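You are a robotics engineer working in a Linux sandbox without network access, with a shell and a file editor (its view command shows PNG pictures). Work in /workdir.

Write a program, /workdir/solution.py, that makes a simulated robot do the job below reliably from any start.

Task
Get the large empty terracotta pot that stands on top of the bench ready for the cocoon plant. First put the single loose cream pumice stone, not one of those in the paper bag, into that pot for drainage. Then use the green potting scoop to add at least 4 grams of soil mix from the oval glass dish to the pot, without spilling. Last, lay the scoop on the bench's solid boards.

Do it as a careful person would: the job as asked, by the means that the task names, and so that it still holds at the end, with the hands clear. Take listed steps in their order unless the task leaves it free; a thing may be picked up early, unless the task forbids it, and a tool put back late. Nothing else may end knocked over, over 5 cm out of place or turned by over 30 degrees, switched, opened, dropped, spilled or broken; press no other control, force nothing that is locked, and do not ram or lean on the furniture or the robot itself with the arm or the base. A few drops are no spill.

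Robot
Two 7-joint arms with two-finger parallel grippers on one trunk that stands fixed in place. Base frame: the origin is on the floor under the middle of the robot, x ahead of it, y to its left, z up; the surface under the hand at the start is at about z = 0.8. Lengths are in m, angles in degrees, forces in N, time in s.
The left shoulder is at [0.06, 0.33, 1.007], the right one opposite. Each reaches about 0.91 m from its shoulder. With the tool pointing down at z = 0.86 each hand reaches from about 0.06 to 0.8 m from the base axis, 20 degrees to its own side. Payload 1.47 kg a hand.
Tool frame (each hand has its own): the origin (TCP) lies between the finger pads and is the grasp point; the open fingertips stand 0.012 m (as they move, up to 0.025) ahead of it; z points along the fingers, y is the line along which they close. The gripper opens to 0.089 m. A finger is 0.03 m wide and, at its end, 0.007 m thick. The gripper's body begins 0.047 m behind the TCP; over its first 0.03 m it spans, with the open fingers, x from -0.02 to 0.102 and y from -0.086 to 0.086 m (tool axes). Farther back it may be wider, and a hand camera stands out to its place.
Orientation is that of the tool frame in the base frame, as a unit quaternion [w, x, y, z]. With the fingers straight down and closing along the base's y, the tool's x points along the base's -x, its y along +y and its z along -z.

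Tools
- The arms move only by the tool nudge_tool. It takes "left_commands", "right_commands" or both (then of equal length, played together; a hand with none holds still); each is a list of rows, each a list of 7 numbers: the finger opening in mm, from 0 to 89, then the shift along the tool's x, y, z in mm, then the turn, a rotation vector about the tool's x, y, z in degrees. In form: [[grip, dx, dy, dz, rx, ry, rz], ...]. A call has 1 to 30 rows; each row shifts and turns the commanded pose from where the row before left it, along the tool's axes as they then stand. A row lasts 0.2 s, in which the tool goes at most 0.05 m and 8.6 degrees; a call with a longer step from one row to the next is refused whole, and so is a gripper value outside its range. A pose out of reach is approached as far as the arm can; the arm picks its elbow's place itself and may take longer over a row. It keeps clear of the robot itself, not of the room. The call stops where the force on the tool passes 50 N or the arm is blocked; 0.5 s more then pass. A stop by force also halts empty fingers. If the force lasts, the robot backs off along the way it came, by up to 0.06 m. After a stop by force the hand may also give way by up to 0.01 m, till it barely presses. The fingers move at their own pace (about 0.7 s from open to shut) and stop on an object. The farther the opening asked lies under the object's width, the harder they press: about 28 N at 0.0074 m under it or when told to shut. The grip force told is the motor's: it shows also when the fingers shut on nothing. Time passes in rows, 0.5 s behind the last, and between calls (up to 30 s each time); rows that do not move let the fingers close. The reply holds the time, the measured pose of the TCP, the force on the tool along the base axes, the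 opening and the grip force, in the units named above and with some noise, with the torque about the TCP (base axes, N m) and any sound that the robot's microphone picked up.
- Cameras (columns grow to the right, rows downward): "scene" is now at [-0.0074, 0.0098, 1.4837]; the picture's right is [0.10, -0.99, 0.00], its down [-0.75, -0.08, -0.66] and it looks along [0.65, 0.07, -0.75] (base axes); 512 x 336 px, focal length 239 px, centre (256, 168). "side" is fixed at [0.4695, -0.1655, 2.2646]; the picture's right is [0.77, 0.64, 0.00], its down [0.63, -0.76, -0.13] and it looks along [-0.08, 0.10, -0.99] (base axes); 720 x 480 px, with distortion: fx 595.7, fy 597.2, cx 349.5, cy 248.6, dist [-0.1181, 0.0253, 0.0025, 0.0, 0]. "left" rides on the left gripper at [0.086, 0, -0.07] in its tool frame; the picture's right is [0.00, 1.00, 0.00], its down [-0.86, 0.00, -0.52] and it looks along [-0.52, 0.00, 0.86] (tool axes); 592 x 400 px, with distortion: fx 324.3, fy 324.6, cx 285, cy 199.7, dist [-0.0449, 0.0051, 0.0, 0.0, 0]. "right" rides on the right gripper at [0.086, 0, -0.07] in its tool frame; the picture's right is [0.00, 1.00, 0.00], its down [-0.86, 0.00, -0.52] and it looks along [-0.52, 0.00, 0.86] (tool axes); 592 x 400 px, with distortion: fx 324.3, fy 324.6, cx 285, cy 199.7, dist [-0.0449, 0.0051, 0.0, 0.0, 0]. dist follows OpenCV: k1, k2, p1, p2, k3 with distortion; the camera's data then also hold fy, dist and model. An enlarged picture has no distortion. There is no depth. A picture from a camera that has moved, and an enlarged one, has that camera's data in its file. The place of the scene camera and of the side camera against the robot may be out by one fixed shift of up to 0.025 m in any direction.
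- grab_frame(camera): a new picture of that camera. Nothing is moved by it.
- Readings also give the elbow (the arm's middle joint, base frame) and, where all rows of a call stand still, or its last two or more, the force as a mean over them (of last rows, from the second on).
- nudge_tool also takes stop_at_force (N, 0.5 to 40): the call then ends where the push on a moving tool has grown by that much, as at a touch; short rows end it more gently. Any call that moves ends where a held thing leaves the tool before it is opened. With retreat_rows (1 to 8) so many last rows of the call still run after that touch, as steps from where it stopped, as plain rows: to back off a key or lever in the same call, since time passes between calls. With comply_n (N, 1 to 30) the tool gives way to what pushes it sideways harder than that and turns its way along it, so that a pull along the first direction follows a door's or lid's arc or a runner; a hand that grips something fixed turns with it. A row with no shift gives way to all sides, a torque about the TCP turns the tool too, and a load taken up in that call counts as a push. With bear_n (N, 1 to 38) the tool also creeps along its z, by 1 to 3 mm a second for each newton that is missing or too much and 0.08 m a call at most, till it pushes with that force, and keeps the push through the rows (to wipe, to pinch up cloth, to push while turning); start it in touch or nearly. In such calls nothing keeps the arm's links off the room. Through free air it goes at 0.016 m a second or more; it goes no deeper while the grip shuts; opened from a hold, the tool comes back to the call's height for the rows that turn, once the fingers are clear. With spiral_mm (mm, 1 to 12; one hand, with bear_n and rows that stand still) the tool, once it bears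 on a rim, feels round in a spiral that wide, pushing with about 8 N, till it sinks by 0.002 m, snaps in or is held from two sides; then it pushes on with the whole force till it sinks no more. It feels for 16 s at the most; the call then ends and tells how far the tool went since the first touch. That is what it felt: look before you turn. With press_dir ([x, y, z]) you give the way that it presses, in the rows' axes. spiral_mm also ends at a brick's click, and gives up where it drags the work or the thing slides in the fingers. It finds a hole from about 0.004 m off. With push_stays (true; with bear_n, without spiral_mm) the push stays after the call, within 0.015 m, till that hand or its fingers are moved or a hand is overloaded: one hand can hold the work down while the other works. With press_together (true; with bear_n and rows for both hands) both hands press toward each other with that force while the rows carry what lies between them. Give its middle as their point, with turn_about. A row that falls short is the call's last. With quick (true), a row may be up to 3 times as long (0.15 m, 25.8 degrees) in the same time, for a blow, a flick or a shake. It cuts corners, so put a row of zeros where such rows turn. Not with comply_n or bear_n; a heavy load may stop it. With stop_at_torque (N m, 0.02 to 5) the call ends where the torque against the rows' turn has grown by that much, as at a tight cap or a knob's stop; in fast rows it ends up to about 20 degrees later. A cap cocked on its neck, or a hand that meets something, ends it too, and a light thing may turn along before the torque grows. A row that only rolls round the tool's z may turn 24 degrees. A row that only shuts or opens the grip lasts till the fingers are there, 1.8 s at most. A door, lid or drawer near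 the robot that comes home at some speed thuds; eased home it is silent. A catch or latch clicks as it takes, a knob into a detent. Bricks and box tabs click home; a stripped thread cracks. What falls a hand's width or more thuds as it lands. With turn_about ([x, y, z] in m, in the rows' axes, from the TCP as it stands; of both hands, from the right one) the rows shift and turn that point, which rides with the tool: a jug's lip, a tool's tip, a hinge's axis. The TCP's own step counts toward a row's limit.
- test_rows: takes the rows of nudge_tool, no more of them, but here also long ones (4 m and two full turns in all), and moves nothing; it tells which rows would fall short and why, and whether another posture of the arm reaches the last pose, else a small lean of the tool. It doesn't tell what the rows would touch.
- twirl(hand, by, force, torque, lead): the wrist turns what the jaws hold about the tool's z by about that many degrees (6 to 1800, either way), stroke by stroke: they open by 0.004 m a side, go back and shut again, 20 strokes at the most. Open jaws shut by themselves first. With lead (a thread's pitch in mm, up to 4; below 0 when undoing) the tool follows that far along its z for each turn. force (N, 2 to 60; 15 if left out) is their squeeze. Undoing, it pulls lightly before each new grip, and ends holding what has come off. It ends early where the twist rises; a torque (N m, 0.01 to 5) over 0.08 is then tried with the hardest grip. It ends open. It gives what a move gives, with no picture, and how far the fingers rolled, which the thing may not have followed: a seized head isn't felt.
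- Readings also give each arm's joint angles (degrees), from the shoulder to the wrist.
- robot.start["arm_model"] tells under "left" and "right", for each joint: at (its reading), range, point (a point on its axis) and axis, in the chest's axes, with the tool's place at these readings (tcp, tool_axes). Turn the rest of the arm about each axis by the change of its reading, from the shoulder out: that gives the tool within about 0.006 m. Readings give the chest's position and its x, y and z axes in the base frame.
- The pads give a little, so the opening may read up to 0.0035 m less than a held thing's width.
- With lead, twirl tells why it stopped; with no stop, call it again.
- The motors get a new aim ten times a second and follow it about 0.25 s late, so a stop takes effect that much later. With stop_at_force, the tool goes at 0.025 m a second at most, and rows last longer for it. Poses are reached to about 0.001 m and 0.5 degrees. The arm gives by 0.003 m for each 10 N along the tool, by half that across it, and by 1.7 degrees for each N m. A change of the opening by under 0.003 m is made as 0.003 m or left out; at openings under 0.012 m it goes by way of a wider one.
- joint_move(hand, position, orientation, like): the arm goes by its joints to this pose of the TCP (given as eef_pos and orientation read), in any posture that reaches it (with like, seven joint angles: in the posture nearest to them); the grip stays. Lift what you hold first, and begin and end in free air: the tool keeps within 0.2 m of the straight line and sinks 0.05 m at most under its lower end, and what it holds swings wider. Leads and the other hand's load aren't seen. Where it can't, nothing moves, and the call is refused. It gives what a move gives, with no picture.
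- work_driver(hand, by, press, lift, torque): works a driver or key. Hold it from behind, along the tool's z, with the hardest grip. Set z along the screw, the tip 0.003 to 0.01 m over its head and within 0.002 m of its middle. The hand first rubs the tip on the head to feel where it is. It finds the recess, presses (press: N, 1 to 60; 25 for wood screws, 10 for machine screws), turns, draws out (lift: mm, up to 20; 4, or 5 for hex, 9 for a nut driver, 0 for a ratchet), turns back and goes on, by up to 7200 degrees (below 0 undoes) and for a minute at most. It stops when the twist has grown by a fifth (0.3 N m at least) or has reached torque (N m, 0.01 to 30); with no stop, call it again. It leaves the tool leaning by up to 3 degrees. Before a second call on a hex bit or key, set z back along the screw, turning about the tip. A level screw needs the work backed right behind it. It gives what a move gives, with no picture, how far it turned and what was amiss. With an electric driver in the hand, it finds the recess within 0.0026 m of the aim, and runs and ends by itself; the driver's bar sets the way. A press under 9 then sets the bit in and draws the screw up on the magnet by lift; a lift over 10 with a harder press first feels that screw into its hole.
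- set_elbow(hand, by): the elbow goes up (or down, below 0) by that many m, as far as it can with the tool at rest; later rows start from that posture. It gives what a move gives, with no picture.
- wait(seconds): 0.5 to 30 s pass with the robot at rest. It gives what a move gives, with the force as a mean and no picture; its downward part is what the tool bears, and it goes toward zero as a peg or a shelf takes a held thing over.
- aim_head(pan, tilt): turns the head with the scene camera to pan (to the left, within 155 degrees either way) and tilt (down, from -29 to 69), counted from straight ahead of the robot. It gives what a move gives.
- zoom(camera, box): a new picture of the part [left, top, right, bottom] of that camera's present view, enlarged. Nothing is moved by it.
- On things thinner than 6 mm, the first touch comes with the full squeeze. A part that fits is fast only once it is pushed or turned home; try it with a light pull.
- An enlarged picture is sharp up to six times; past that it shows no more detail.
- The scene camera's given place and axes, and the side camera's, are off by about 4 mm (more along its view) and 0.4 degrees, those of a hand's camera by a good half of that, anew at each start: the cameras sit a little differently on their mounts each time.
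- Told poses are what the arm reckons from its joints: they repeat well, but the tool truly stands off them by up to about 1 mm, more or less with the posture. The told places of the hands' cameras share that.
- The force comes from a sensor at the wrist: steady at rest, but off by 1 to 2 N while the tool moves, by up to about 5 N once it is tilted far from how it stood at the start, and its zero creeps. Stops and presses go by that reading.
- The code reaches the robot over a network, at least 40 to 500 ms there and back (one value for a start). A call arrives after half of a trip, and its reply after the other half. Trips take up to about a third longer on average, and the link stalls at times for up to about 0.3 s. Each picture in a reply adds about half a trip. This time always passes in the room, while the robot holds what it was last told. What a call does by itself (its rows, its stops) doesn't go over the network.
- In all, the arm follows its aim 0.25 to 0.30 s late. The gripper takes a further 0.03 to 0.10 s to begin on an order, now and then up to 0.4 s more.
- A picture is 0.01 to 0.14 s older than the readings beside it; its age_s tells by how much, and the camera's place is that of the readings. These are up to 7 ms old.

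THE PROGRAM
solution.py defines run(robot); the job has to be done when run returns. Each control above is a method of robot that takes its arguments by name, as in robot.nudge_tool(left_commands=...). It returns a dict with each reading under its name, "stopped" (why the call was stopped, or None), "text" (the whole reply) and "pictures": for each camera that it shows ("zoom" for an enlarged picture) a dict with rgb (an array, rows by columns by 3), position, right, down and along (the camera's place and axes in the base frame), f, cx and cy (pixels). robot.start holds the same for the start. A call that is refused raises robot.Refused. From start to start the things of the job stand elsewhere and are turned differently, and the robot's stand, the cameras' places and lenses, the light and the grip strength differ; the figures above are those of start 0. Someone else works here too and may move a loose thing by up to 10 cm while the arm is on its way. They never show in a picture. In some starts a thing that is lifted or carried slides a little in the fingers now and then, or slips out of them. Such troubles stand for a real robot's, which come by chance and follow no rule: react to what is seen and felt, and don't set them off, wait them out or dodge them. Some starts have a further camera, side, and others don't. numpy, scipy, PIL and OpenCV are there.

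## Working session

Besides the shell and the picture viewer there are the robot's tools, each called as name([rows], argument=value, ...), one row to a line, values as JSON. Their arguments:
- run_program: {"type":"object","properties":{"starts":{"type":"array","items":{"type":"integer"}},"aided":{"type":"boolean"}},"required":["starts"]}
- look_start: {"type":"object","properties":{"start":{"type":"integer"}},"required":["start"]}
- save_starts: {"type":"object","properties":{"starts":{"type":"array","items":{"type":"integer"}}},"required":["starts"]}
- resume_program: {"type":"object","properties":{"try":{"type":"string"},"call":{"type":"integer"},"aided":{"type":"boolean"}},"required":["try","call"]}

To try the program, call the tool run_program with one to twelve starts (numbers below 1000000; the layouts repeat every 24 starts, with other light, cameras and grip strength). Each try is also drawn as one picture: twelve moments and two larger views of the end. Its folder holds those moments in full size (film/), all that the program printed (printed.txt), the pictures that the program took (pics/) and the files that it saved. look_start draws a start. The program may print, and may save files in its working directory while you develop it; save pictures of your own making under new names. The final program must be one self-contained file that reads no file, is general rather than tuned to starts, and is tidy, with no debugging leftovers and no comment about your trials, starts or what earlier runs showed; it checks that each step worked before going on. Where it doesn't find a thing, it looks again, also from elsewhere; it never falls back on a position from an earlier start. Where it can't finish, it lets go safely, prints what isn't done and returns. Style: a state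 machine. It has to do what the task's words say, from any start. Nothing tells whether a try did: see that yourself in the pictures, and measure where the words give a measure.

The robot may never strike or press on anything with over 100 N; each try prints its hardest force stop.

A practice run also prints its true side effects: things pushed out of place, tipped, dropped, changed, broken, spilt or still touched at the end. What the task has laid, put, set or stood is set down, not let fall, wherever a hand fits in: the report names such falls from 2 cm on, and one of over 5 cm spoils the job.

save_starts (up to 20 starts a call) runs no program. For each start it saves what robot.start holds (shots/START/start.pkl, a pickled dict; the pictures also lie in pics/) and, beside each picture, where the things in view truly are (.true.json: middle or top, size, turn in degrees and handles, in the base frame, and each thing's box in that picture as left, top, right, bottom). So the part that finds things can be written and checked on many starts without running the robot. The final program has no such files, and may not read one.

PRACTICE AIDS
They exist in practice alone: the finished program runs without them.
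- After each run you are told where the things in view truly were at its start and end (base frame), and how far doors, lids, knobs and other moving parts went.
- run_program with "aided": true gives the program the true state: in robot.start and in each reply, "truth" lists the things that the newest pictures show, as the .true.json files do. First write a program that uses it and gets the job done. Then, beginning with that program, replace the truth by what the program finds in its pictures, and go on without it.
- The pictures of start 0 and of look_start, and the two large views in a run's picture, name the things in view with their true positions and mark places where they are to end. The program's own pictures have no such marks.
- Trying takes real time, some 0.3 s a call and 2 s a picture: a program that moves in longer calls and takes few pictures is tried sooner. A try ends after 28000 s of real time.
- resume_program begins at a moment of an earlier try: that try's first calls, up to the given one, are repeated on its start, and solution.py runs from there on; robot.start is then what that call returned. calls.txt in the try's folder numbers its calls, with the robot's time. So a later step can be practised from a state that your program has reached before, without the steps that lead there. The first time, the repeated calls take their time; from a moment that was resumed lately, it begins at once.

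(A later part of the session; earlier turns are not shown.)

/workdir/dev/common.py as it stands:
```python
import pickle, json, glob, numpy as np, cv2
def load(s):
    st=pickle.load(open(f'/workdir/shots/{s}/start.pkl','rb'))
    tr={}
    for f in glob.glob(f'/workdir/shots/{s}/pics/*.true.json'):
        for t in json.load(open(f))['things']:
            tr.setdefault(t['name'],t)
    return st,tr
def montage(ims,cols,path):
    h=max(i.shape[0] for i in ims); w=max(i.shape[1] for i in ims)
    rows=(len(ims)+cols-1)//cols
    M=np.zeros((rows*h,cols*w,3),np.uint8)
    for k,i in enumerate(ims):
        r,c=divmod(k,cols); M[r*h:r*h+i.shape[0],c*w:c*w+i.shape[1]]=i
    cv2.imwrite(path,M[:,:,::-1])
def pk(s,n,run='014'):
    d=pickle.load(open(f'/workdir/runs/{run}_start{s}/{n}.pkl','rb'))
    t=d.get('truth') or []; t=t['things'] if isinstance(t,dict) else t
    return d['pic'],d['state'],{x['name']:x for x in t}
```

View /workdir/dev/a.png

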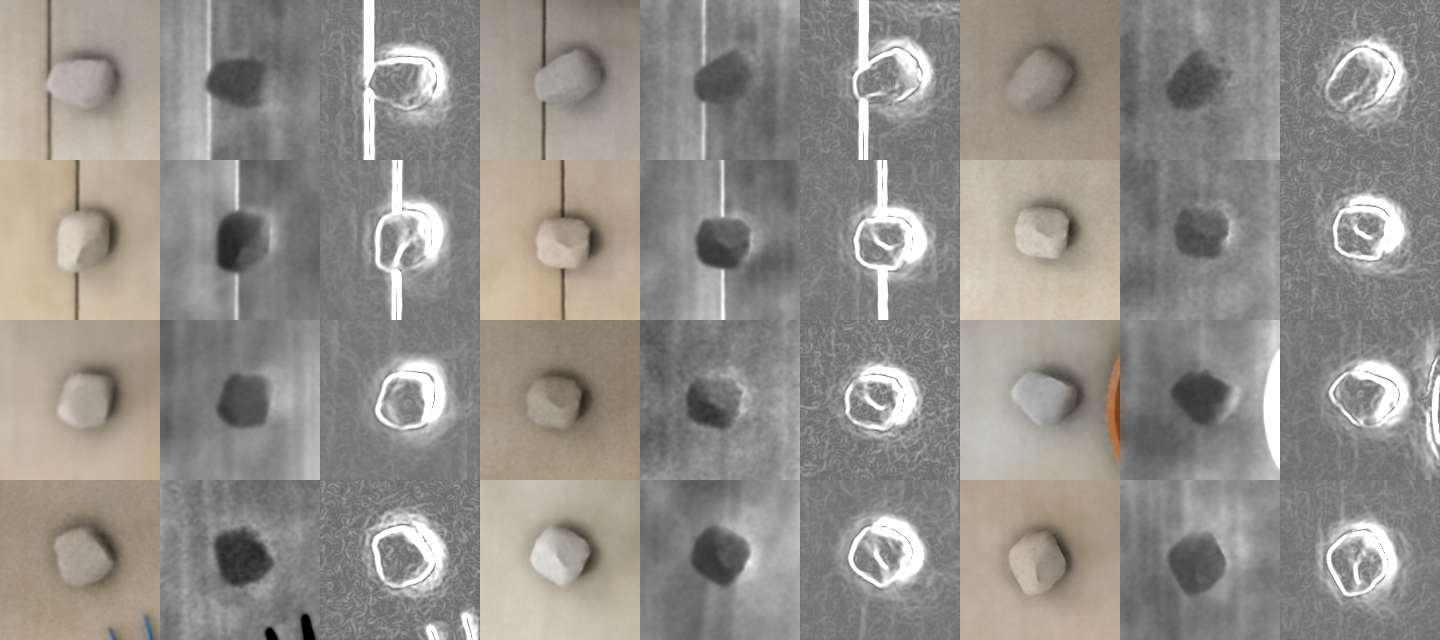

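```bash
cd /workdir/dev; cat > p_head.py <<'EOF'
"""Put the pumice stone into the terracotta pot, add a scoop of soil mix, lay the scoop down.

The job is a state machine (class Job). The head camera finds things roughly; a hand camera
looks again just before each approach, and each step is checked before the next begins.
Lengths are in metres, angles in degrees, and places in the base frame.
"""
from collections import Counter, namedtuple

import cv2
import numpy as np
from scipy import ndimage
from scipy.optimize import least_squares
from scipy.spatial.transform import Rotation

BENCH_Z = 0.8
UP = np.array([0.0, 0.0, 1.0])

STONE_RADIUS = 0.0125
POT_FLOOR_Z, POT_RIM_Z = BENCH_Z + 0.004, BENCH_Z + 0.098
POT_PROFILE = np.array([(0.0, 0.044), (0.078, 0.0575), (0.08, 0.0615), (0.098, 0.063)])  # height, radius
SOIL_Z = BENCH_Z + 0.04

# The scoop's frame lies at the middle of its length: x toward the bowl's tip, z out of the bowl.
HANDLE_EDGE = [(-0.095, 0.0015), (-0.085, 0.0035), (-0.07, 0.005), (-0.035, 0.0055), (0.02, 0.0038)]
BOWL_EDGE = [(0.0205, 0.006), (0.024, 0.0135), (0.04, 0.021), (0.078, 0.021), (0.09, 0.017), (0.095, 0.007)]
SCOOP_TIP = np.array([0.095, 0.0, 0.0])
SCOOP_REST_Z, SCOOP_REST_PITCH = BENCH_Z + 0.0112, 5.0


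# ---------------------------------------------------------------- geometry

def turn(axis, degrees):
    return Rotation.from_euler(axis, degrees, degrees=True).as_matrix()


def toward(heading):
    return turn("z", heading)[:, 0]


def heading_of(vector):
    return float(np.degrees(np.arctan2(vector[1], vector[0])))


def at_height(place, z):
    return np.array([place[0], place[1], z])


def apart(a, b):
    return float(np.hypot(a[0] - b[0], a[1] - b[1]))


class Pose:
    """A rigid frame: its origin p and its axes, the columns of R."""

    def __init__(self, p, R):
        self.p, self.R = np.array(p, float), np.array(R, float)

    def __matmul__(self, other):
        return Pose(self.apply(other.p), self.R @ other.R)

    def apply(self, points):
        return np.asarray(points) @ self.R.T + self.p

    def inverse(self):
        return Pose(-self.R.T @ self.p, self.R.T)

    def raised(self, dz):
        return Pose(self.p + dz * UP, self.R)


def tool_axes(heading, lean=0.0):
    """Fingers down and the camera toward heading; lean swings the fingertips that way too."""
    return turn("z", heading + 180) @ np.diag([-1.0, 1.0, -1.0]) @ turn("y", lean)


def scoop_axes(heading, pitch, roll=0.0):
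    return turn("z", heading) @ turn("y", -pitch) @ turn("x", roll)


def lying_scoop(place, heading):
    return Pose(at_height(place, SCOOP_REST_Z), scoop_axes(heading, SCOOP_REST_PITCH))


def outline(edge, spacing=0.002):
    """Evenly spaced points round a flat, symmetric shape, given one of its halves."""
    corners = np.array(edge + [(s, -w) for s, w in edge[::-1]] + edge[:1])
    along = np.r_[0, np.cumsum(np.linalg.norm(np.diff(corners, axis=0), axis=1))]
    marks = np.arange(0, along[-1], spacing)
    return np.stack([np.interp(marks, along, corners[:, 0]), np.interp(marks, along, corners[:, 1]), 0 * marks], 1)


SCOOP_OUTLINE = outline(HANDLE_EDGE + BOWL_EDGE)
BOWL_OUTLINE = outline(BOWL_EDGE)


EOF
cat > p_vis.py <<'EOF'
# ---------------------------------------------------------------- pictures

class Tones:
    """Logarithmic colour measures, which shade and exposure hardly change."""

    def __init__(self, rgb, blur=1.0):
        r, g, b = np.log(cv2.GaussianBlur(rgb, (0, 0), blur) + 5.0).transpose(2, 0, 1)
        self.light = (r + g + b) / 3
        self.red = r - g
        self.yellow = r - b
        self.green = np.minimum(g - (r + b) / 2, 2 * (g - np.maximum(r, b)) + 0.2)


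class View:
    """A picture with its camera."""

    def __init__(self, picture):
        self.rgb = np.asarray(picture["rgb"], np.float32)
        self.eye = np.array(picture["position"], float)
        self.axes = np.array([picture["right"], picture["down"], picture["along"]], float)
        self.focal = np.array([picture["f"], picture.get("fy", picture["f"])], float)
        self.centre = np.array([picture["cx"], picture["cy"]], float) - 0.5
        self.radial = np.array(picture.get("dist", (0.0, 0.0)), float)[:2]

    def _bulge(self, xy):
        r2 = np.minimum((xy ** 2).sum(-1, keepdims=True), 3.0)
        return 1 + self.radial[0] * r2 + self.radial[1] * r2 ** 2

    def pixels(self, points):
        local = (np.asarray(points) - self.eye) @ self.axes.T
        xy = local[..., :2] / np.maximum(local[..., 2:], 1e-3)
        return xy * self._bulge(xy) * self.focal + self.centre

    def rays(self, pixels):
        xy = seen = (np.asarray(pixels, float) - self.centre) / self.focal
        for _ in range(5):
            xy = seen / self._bulge(xy)
        return xy @ self.axes[:2] + self.axes[2]

    def on_plane(self, pixels, z):
        rays = self.rays(pixels)
        return self.eye + rays * ((z - self.eye[2]) / np.minimum(rays[..., 2:], -0.05))

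    def shows(self, pixels, margin=1):
        return ((pixels >= margin) & (pixels <= np.array(self.rgb.shape[1::-1]) - 1 - margin)).all(-1)


class Plan:
    """A view redrawn to scale on a level plane: rows run along x, columns along y."""

    def __init__(self, view, middle, half, step):
        self.step = step
        self.corner = np.array(middle, float) - np.r_[np.broadcast_to(half, 2), 0.0]
        self.points = self.place(np.moveaxis(np.indices((2 * np.broadcast_to(half, 2) / step).astype(int)), 0, -1))
        pixels = view.pixels(self.points).astype(np.float32)
        self.seen = view.shows(pixels)
        self.rgb = cv2.remap(view.rgb, pixels, None, cv2.INTER_LINEAR, borderMode=cv2.BORDER_REPLICATE)

    def place(self, cells):
        return self.corner + np.asarray(cells) @ (self.step * np.eye(2, 3))

    def cell(self, places):
        return (np.asarray(places)[..., :2] - self.corner[:2]) / self.step

    def disc(self, radius):
        return cv2.getStructuringElement(cv2.MORPH_ELLIPSE, (2 * int(round(radius / self.step)) + 1,) * 2)

    def opened(self, mask, radius):
        return cv2.morphologyEx(mask.astype(np.uint8), cv2.MORPH_OPEN, self.disc(radius)) > 0

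    def closed(self, mask, radius):
        return cv2.morphologyEx(mask.astype(np.uint8), cv2.MORPH_CLOSE, self.disc(radius)) > 0

    def within(self, place, radius):
        return np.linalg.norm(self.points[..., :2] - place[:2], axis=-1) < radius

    def area(self, mask):
        return float(mask.sum()) * self.step ** 2

    def blobs(self, mask, least_area):
        labels, _ = ndimage.label(mask, np.ones((3, 3)))
        areas = np.bincount(labels.ravel()) * self.step ** 2
        return [labels == k for k in np.flatnonzero(areas >= least_area) if k]


def spread(points):
    """The middle of a patch of points, its half axes (long, short) as an ellipse, and its long direction."""
    values, vectors = np.linalg.eigh(np.cov(points[:, :2].T))
    return points.mean(0), 2 * np.sqrt(np.maximum(values[::-1], 0)), np.r_[vectors[:, 1], 0.0]


def hull(mask):
    filled = np.zeros(mask.shape, np.uint8)
    cv2.fillConvexPoly(filled, cv2.convexHull(cv2.findNonZero(mask.astype(np.uint8))), 1)
    return filled > 0


def sample(image, cells):
    return ndimage.map_coordinates(image, np.moveaxis(cells, -1, 0), order=1, mode="nearest")


# ---------------------------------------------------------------- finding things

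def find_stones(view, middle, half, z=BENCH_Z + 0.011):
    """Round, stone-sized spots that are greyer than all that surrounds them, the likeliest first."""
    plan = Plan(view, at_height(middle, z), half, 0.001)
    tones = Tones(plan.rgb, 1.5)
    smooth = Tones(plan.rgb, 4.0)
    ring = [np.round(0.025 * toward(a)[:2] / plan.step).astype(int) for a in range(0, 360, 30)]
    around = np.sort([np.roll(smooth.yellow, shift, (0, 1)) for shift in ring], axis=0)
    contrast = around[2] - smooth.yellow
    peaks = (contrast == ndimage.maximum_filter(contrast, 25)) & (contrast > 0.02) & plan.seen
    found = []
    for cell in np.argwhere(peaks):
        cell = tuple(cell)
        circle = np.array(cell) + np.array(ring)
        bright = smooth.light[cell] - np.median(sample(smooth.light, circle))
        level = (smooth.yellow[cell] + around[5][cell]) / 2
        box = tuple(slice(max(c - 32, 0), c + 33) for c in cell)
        labels, _ = ndimage.label(plan.opened(tones.yellow[box] < level, 0.004))
        label = labels[cell[0] - box[0].start, cell[1] - box[1].start]
        if not label:
            continue
        centre, (long, short), _ = spread(plan.points[box][labels == label])
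        uneven = around[9][cell] - around[2][cell]
        found.append((centre, dict(c=contrast[cell], b=bright, long=long, short=short, un=uneven, y=smooth.yellow[cell], ya=around[5][cell], g=smooth.green[cell], L=smooth.light[cell], red=smooth.red[cell])))
    return found
EOF
cat > t6.py <<'EOF'
from common import *
exec(open('p_head.py').read()+open('p_vis.py').read())
import time
def go(tag,pic,T,mid,half):
    v=View(pic); c=np.array(T['pumice stone']['centre']); t=time.time()
    F=find_stones(v,mid,half); hit=[f for f in F if apart(f[0],c)<(0.04 if 'scene' in tag else 0.012)]
    hit.sort(key=lambda f:-f[1]['c'])
    fm=lambda f:' '.join('%s=%.3f'%kv for kv in f[1].items())
    print(tag,len(F),'HIT',(np.round((hit[0][0]-c)[:2]*1000),fm(hit[0])) if hit else None)
    for f in F:
        d=f[1]
        if (not hit or f is not hit[0]) and .008<d['short'] and d['long']<.023 and d['b']>-.3 and d['c']>.03 and d['ya']>0.05 and d['un']<.15: print('     ',f[0][:2].round(2),fm(f))
for s in range(96,108):
    T=pk(s,'stone0')[2]
    go('%d scenez'%s,pk(s,'scenez')[0],T,(.45,.35),(.27,.4))
EOF
python t6.py
```

```text
96 scenez 94 HIT (array([11.,  5.]), 'c=0.067 b=0.060 long=0.013 short=0.013 un=0.019 y=0.040 ya=0.113 g=-0.016 L=5.332 red=0.036')
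      [0.27 0.46] c=0.032 b=0.051 long=0.015 short=0.013 un=0.022 y=0.077 ya=0.110 g=-0.010 L=5.421 red=0.048
      [0.32 0.74] c=0.031 b=0.043 long=0.018 short=0.017 un=0.024 y=0.098 ya=0.132 g=-0.009 L=5.389 red=0.058
      [0.35 0.71] c=0.033 b=0.050 long=0.020 short=0.009 un=0.016 y=0.102 ya=0.146 g=-0.007 L=5.399 red=0.058
      [0.36 0.16] c=0.192 b=0.466 long=0.016 short=0.011 un=0.123 y=0.064 ya=0.260 g=-0.035 L=5.010 red=0.067
      [0.38 0.05] c=0.250 b=0.184 long=0.018 short=0.009 un=0.045 y=0.107 ya=0.366 g=-0.055 L=4.631 red=0.108
      [0.39 0.46] c=0.032 b=0.054 long=0.017 short=0.012 un=0.022 y=0.077 ya=0.111 g=-0.009 L=5.427 red=0.047
      [0.41 0.19] c=0.037 b=0.029 long=0.023 short=0.016 un=0.109 y=0.254 ya=0.376 g=-0.151 L=4.651 red=0.175
      [0.44 0.73] c=0.031 b=0.049 long=0.021 short=0.020 un=0.040 y=0.104 ya=0.156 g=-0.007 L=5.374 red=0.059
      [0.47 0.71] c=0.032 b=0.065 long=0.021 short=0.011 un=0.025 y=0.111 ya=0.148 g=-0.004 L=5.359 red=0.059
      [0.59 0.05] c=0.185 b=0.146 long=0.020 short=0.008 un=0.014 y=-0.042 ya=0.147 g=-0.007 L=5.373 red=-0.014
      [0.71 0.37] c=0.067 b=-0.002 long=0.022 short=0.009 un=0.066 y=0.079 ya=0.161 g=-0.004 L=5.121 red=0.044
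      [0.7  0.74] c=0.087 b=-0.021 long=0.020 short=0.010 un=0.071 y=-0.020 ya=0.102 g=0.030 L=5.397 red=-0.040
97 scenez 86 HIT (array([11.,  3.]), 'c=0.050 b=0.067 long=0.014 short=0.013 un=0.039 y=0.084 ya=0.139 g=-0.004 L=5.090 red=0.046')
      [0.27 0.45] c=0.032 b=0.041 long=0.017 short=0.013 un=0.012 y=0.112 ya=0.147 g=0.004 L=5.254 red=0.052
      [0.33 0.16] c=0.194 b=0.457 long=0.016 short=0.011 un=0.133 y=0.103 ya=0.330 g=-0.025 L=4.788 red=0.076
      [0.49 0.37] c=0.035 b=0.046 long=0.017 short=0.010 un=0.022 y=0.110 ya=0.153 g=-0.000 L=5.185 red=0.055
      [0.59 0.59] c=0.047 b=0.012 long=0.022 short=0.009 un=0.081 y=0.072 ya=0.164 g=0.010 L=5.038 red=0.026
      [0.71 0.61] c=0.074 b=0.106 long=0.023 short=0.009 un=0.087 y=0.102 ya=0.181 g=0.003 L=5.173 red=0.048
98 scenez 71 HIT (array([ 5., -8.]), 'c=0.066 b=0.133 long=0.013 short=0.013 un=0.019 y=0.098 ya=0.171 g=-0.002 L=5.158 red=0.051')
      [0.28 0.65] c=0.045 b=0.053 long=0.019 short=0.010 un=0.018 y=0.155 ya=0.202 g=0.008 L=5.273 red=0.069
      [0.37 0.67] c=0.031 b=0.047 long=0.018 short=0.017 un=0.028 y=0.153 ya=0.186 g=0.006 L=5.262 red=0.070
      [0.4  0.65] c=0.034 b=0.054 long=0.018 short=0.009 un=0.016 y=0.157 ya=0.200 g=0.008 L=5.261 red=0.070
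      [0.41 0.09] c=0.204 b=0.533 long=0.015 short=0.011 un=0.105 y=0.122 ya=0.342 g=-0.023 L=4.909 red=0.084
      [0.46 0.12] c=0.168 b=0.295 long=0.019 short=0.014 un=0.118 y=0.161 ya=0.368 g=-0.031 L=4.816 red=0.111
      [0.52 0.65] c=0.035 b=0.062 long=0.022 short=0.010 un=0.019 y=0.167 ya=0.205 g=0.011 L=5.219 red=0.072
99 scenez 79 HIT (array([ 8., 29.]), 'c=0.154 b=0.115 long=0.017 short=0.012 un=0.034 y=0.003 ya=0.160 g=0.001 L=5.556 red=0.001')
      [0.29 0.5 ] c=0.042 b=0.022 long=0.022 short=0.012 un=0.134 y=0.064 ya=0.113 g=0.032 L=5.537 red=-0.000
      [0.31 0.55] c=0.034 b=0.013 long=0.021 short=0.011 un=0.024 y=0.050 ya=0.089 g=0.025 L=5.542 red=-0.000
      [0.32 0.48] c=0.058 b=0.029 long=0.017 short=0.012 un=0.024 y=0.056 ya=0.116 g=0.028 L=5.541 red=0.000
      [0.4  0.51] c=0.044 b=0.029 long=0.023 short=0.013 un=0.086 y=0.078 ya=0.135 g=0.039 L=5.531 red=0.000
      [0.41 0.17] c=0.185 b=0.460 long=0.016 short=0.011 un=0.130 y=0.118 ya=0.332 g=-0.005 L=5.162 red=0.064
      [0.43 0.55] c=0.034 b=0.014 long=0.021 short=0.011 un=0.033 y=0.075 ya=0.111 g=0.037 L=5.534 red=0.001
      [0.43 0.48] c=0.050 b=0.030 long=0.016 short=0.014 un=0.021 y=0.086 ya=0.138 g=0.038 L=5.529 red=0.004
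      [0.43 0.06] c=0.250 b=0.286 long=0.018 short=0.009 un=0.080 y=0.148 ya=0.443 g=-0.019 L=4.852 red=0.093
      [0.52 0.62] c=0.039 b=0.021 long=0.018 short=0.009 un=0.038 y=0.113 ya=0.166 g=0.046 L=5.504 red=0.010
      [0.55 0.48] c=0.031 b=0.045 long=0.016 short=0.012 un=0.015 y=0.126 ya=0.159 g=0.023 L=5.503 red=0.040
      [0.64 0.07] c=0.180 b=0.089 long=0.021 short=0.008 un=0.012 y=0.015 ya=0.205 g=0.011 L=5.448 red=-0.004
100 scenez 58 HIT (array([-4.,  4.]), 'c=0.078 b=0.163 long=0.021 short=0.010 un=0.045 y=0.021 ya=0.110 g=0.022 L=5.317 red=-0.011')
      [0.36 0.19] c=0.181 b=0.533 long=0.015 short=0.011 un=0.124 y=0.074 ya=0.275 g=0.004 L=4.916 red=0.033
      [0.43 0.45] c=0.031 b=0.042 long=0.015 short=0.013 un=0.020 y=0.065 ya=0.098 g=0.032 L=5.366 red=0.001
101 scenez 70 HIT (array([-11.,   2.]), 'c=0.058 b=0.116 long=0.018 short=0.012 un=0.022 y=0.089 ya=0.158 g=0.009 L=5.282 red=0.036')
      [0.29 0.19] c=0.166 b=0.075 long=0.016 short=0.011 un=0.074 y=0.153 ya=0.331 g=-0.023 L=4.570 red=0.099
      [0.32 0.24] c=0.078 b=0.293 long=0.022 short=0.011 un=0.117 y=0.121 ya=0.237 g=-0.007 L=4.854 red=0.067
      [0.37 0.45] c=0.032 b=0.043 long=0.018 short=0.013 un=0.020 y=0.118 ya=0.154 g=0.017 L=5.362 red=0.042
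      [0.49 0.45] c=0.032 b=0.048 long=0.017 short=0.012 un=0.020 y=0.122 ya=0.157 g=0.016 L=5.349 red=0.045
      [0.6  0.64] c=0.040 b=0.202 long=0.020 short=0.015 un=0.077 y=0.057 ya=0.101 g=0.026 L=5.446 red=0.003
102 scenez 68 HIT (array([ 3., 14.]), 'c=0.087 b=0.162 long=0.015 short=0.013 un=0.033 y=0.031 ya=0.123 g=-0.006 L=5.395 red=0.022')
      [0.31 0.47] c=0.035 b=0.043 long=0.016 short=0.012 un=0.018 y=0.072 ya=0.107 g=0.010 L=5.451 red=0.026
      [0.33 0.16] c=0.170 b=0.028 long=0.017 short=0.012 un=0.056 y=0.108 ya=0.297 g=-0.035 L=4.559 red=0.089
      [0.37 0.05] c=0.245 b=0.227 long=0.019 short=0.009 un=0.077 y=0.134 ya=0.386 g=-0.038 L=4.657 red=0.105
      [0.37 0.2 ] c=0.031 b=0.067 long=0.022 short=0.016 un=0.095 y=0.299 ya=0.403 g=-0.172 L=4.638 red=0.186
      [0.43 0.47] c=0.035 b=0.044 long=0.016 short=0.012 un=0.011 y=0.075 ya=0.116 g=0.009 L=5.433 red=0.029
      [0.64 0.05] c=0.200 b=0.139 long=0.020 short=0.008 un=0.009 y=-0.038 ya=0.168 g=0.005 L=5.359 red=-0.023
      [0.7 0.5] c=0.086 b=0.040 long=0.013 short=0.008 un=0.142 y=0.979 ya=1.078 g=-0.476 L=4.574 red=0.338
103 scenez 70 HIT (array([-17.,   7.]), 'c=0.078 b=0.143 long=0.019 short=0.011 un=0.030 y=0.095 ya=0.187 g=0.017 L=5.310 red=0.031')
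      [0.39 0.21] c=0.191 b=0.447 long=0.016 short=0.011 un=0.135 y=0.150 ya=0.364 g=-0.002 L=4.758 red=0.077
      [0.4  0.42] c=0.031 b=0.042 long=0.016 short=0.011 un=0.018 y=0.140 ya=0.177 g=0.023 L=5.273 red=0.047
      [0.53 0.51] c=0.032 b=0.050 long=0.016 short=0.012 un=0.021 y=0.149 ya=0.183 g=0.024 L=5.282 red=0.051
      [0.61 0.65] c=0.053 b=0.031 long=0.022 short=0.009 un=0.099 y=0.080 ya=0.187 g=0.036 L=5.085 red=0.005
      [0.68 0.73] c=0.048 b=0.145 long=0.022 short=0.018 un=0.103 y=0.065 ya=0.178 g=0.108 L=5.073 red=-0.076
104 scenez 88 HIT (array([ 9., 14.]), 'c=0.063 b=0.285 long=0.017 short=0.013 un=0.099 y=0.013 ya=0.110 g=0.002 L=5.269 red=0.004')
      [0.32 0.74] c=0.036 b=0.055 long=0.018 short=0.015 un=0.029 y=0.066 ya=0.111 g=0.007 L=5.274 red=0.025
      [0.35 0.72] c=0.032 b=0.047 long=0.017 short=0.009 un=0.017 y=0.073 ya=0.112 g=0.010 L=5.276 red=0.027
      [0.44 0.2 ] c=0.246 b=0.071 long=0.011 short=0.009 un=0.026 y=0.099 ya=0.349 g=-0.037 L=4.318 red=0.086
      [0.47 0.13] c=0.144 b=0.156 long=0.016 short=0.008 un=0.079 y=0.182 ya=0.351 g=-0.038 L=4.404 red=0.119
      [0.47 0.72] c=0.031 b=0.070 long=0.021 short=0.010 un=0.019 y=0.081 ya=0.115 g=0.016 L=5.226 red=0.025
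      [0.51 0.46] c=0.030 b=0.046 long=0.015 short=0.013 un=0.015 y=0.049 ya=0.085 g=0.011 L=5.256 red=0.014
      [0.52 0.74] c=0.096 b=0.117 long=0.022 short=0.011 un=0.039 y=-0.004 ya=0.108 g=0.008 L=5.131 red=-0.010
105 scenez 81 HIT (array([8., 4.]), 'c=0.090 b=0.128 long=0.014 short=0.012 un=0.010 y=0.155 ya=0.247 g=-0.006 L=5.164 red=0.084')
      [0.37 0.17] c=0.115 b=-0.076 long=0.014 short=0.008 un=0.037 y=0.445 ya=0.565 g=-0.347 L=4.007 red=0.274
      [0.44 0.73] c=0.030 b=0.050 long=0.020 short=0.015 un=0.028 y=0.205 ya=0.237 g=0.006 L=5.240 red=0.097
      [0.47 0.7 ] c=0.034 b=0.053 long=0.021 short=0.011 un=0.018 y=0.220 ya=0.256 g=0.003 L=5.224 red=0.099
      [0.71 0.21] c=0.072 b=-0.080 long=0.023 short=0.011 un=0.060 y=0.166 ya=0.269 g=0.000 L=4.985 red=0.083
      [0.71 0.49] c=0.079 b=0.059 long=0.022 short=0.011 un=0.025 y=0.164 ya=0.252 g=0.008 L=5.188 red=0.074
      [0.71 0.61] c=0.070 b=0.080 long=0.023 short=0.013 un=0.012 y=0.175 ya=0.253 g=0.008 L=5.155 red=0.079
      [0.71 0.38] c=0.064 b=0.083 long=0.022 short=0.010 un=0.077 y=0.170 ya=0.245 g=0.007 L=5.045 red=0.078
      [0.71 0.27] c=0.064 b=-0.020 long=0.022 short=0.010 un=0.079 y=0.162 ya=0.235 g=0.002 L=4.989 red=0.079
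      [0.71 0.16] c=0.069 b=-0.059 long=0.023 short=0.009 un=0.055 y=0.168 ya=0.242 g=-0.000 L=4.997 red=0.084
      [0.71 0.1 ] c=0.083 b=-0.164 long=0.022 short=0.009 un=0.048 y=0.165 ya=0.257 g=-0.002 L=4.864 red=0.084
106 scenez 83 HIT (array([ 7., -3.]), 'c=0.095 b=0.251 long=0.020 short=0.011 un=0.036 y=0.005 ya=0.109 g=0.010 L=5.410 red=-0.007')
      [0.35 0.65] c=0.034 b=0.044 long=0.021 short=0.009 un=0.019 y=0.076 ya=0.116 g=0.022 L=5.346 red=0.016
      [0.36 0.09] c=0.197 b=0.408 long=0.017 short=0.011 un=0.116 y=0.043 ya=0.249 g=-0.011 L=4.886 red=0.032
      [0.41 0.13] c=0.083 b=0.097 long=0.022 short=0.016 un=0.078 y=0.216 ya=0.340 g=-0.054 L=4.680 red=0.127
      [0.47 0.65] c=0.031 b=0.088 long=0.020 short=0.010 un=0.021 y=0.078 ya=0.122 g=0.021 L=5.305 red=0.018
      [0.71 0.33] c=0.125 b=0.075 long=0.023 short=0.008 un=0.024 y=0.041 ya=0.176 g=0.017 L=5.101 red=0.004
107 scenez 90 HIT (array([11.,  4.]), 'c=0.057 b=0.213 long=0.018 short=0.011 un=0.033 y=0.068 ya=0.127 g=0.023 L=5.305 red=0.011')
      [0.24 0.66] c=0.043 b=0.055 long=0.020 short=0.009 un=0.049 y=0.128 ya=0.172 g=0.032 L=5.323 red=0.032
      [0.35 0.66] c=0.034 b=0.055 long=0.019 short=0.008 un=0.019 y=0.127 ya=0.172 g=0.032 L=5.312 red=0.031
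      [0.44 0.69] c=0.035 b=0.033 long=0.017 short=0.016 un=0.027 y=0.126 ya=0.162 g=0.031 L=5.283 red=0.032
      [0.47 0.66] c=0.038 b=0.039 long=0.022 short=0.010 un=0.013 y=0.141 ya=0.180 g=0.036 L=5.251 red=0.035
      [0.51 0.41] c=0.030 b=0.058 long=0.015 short=0.013 un=0.019 y=0.113 ya=0.145 g=0.031 L=5.251 red=0.026
```

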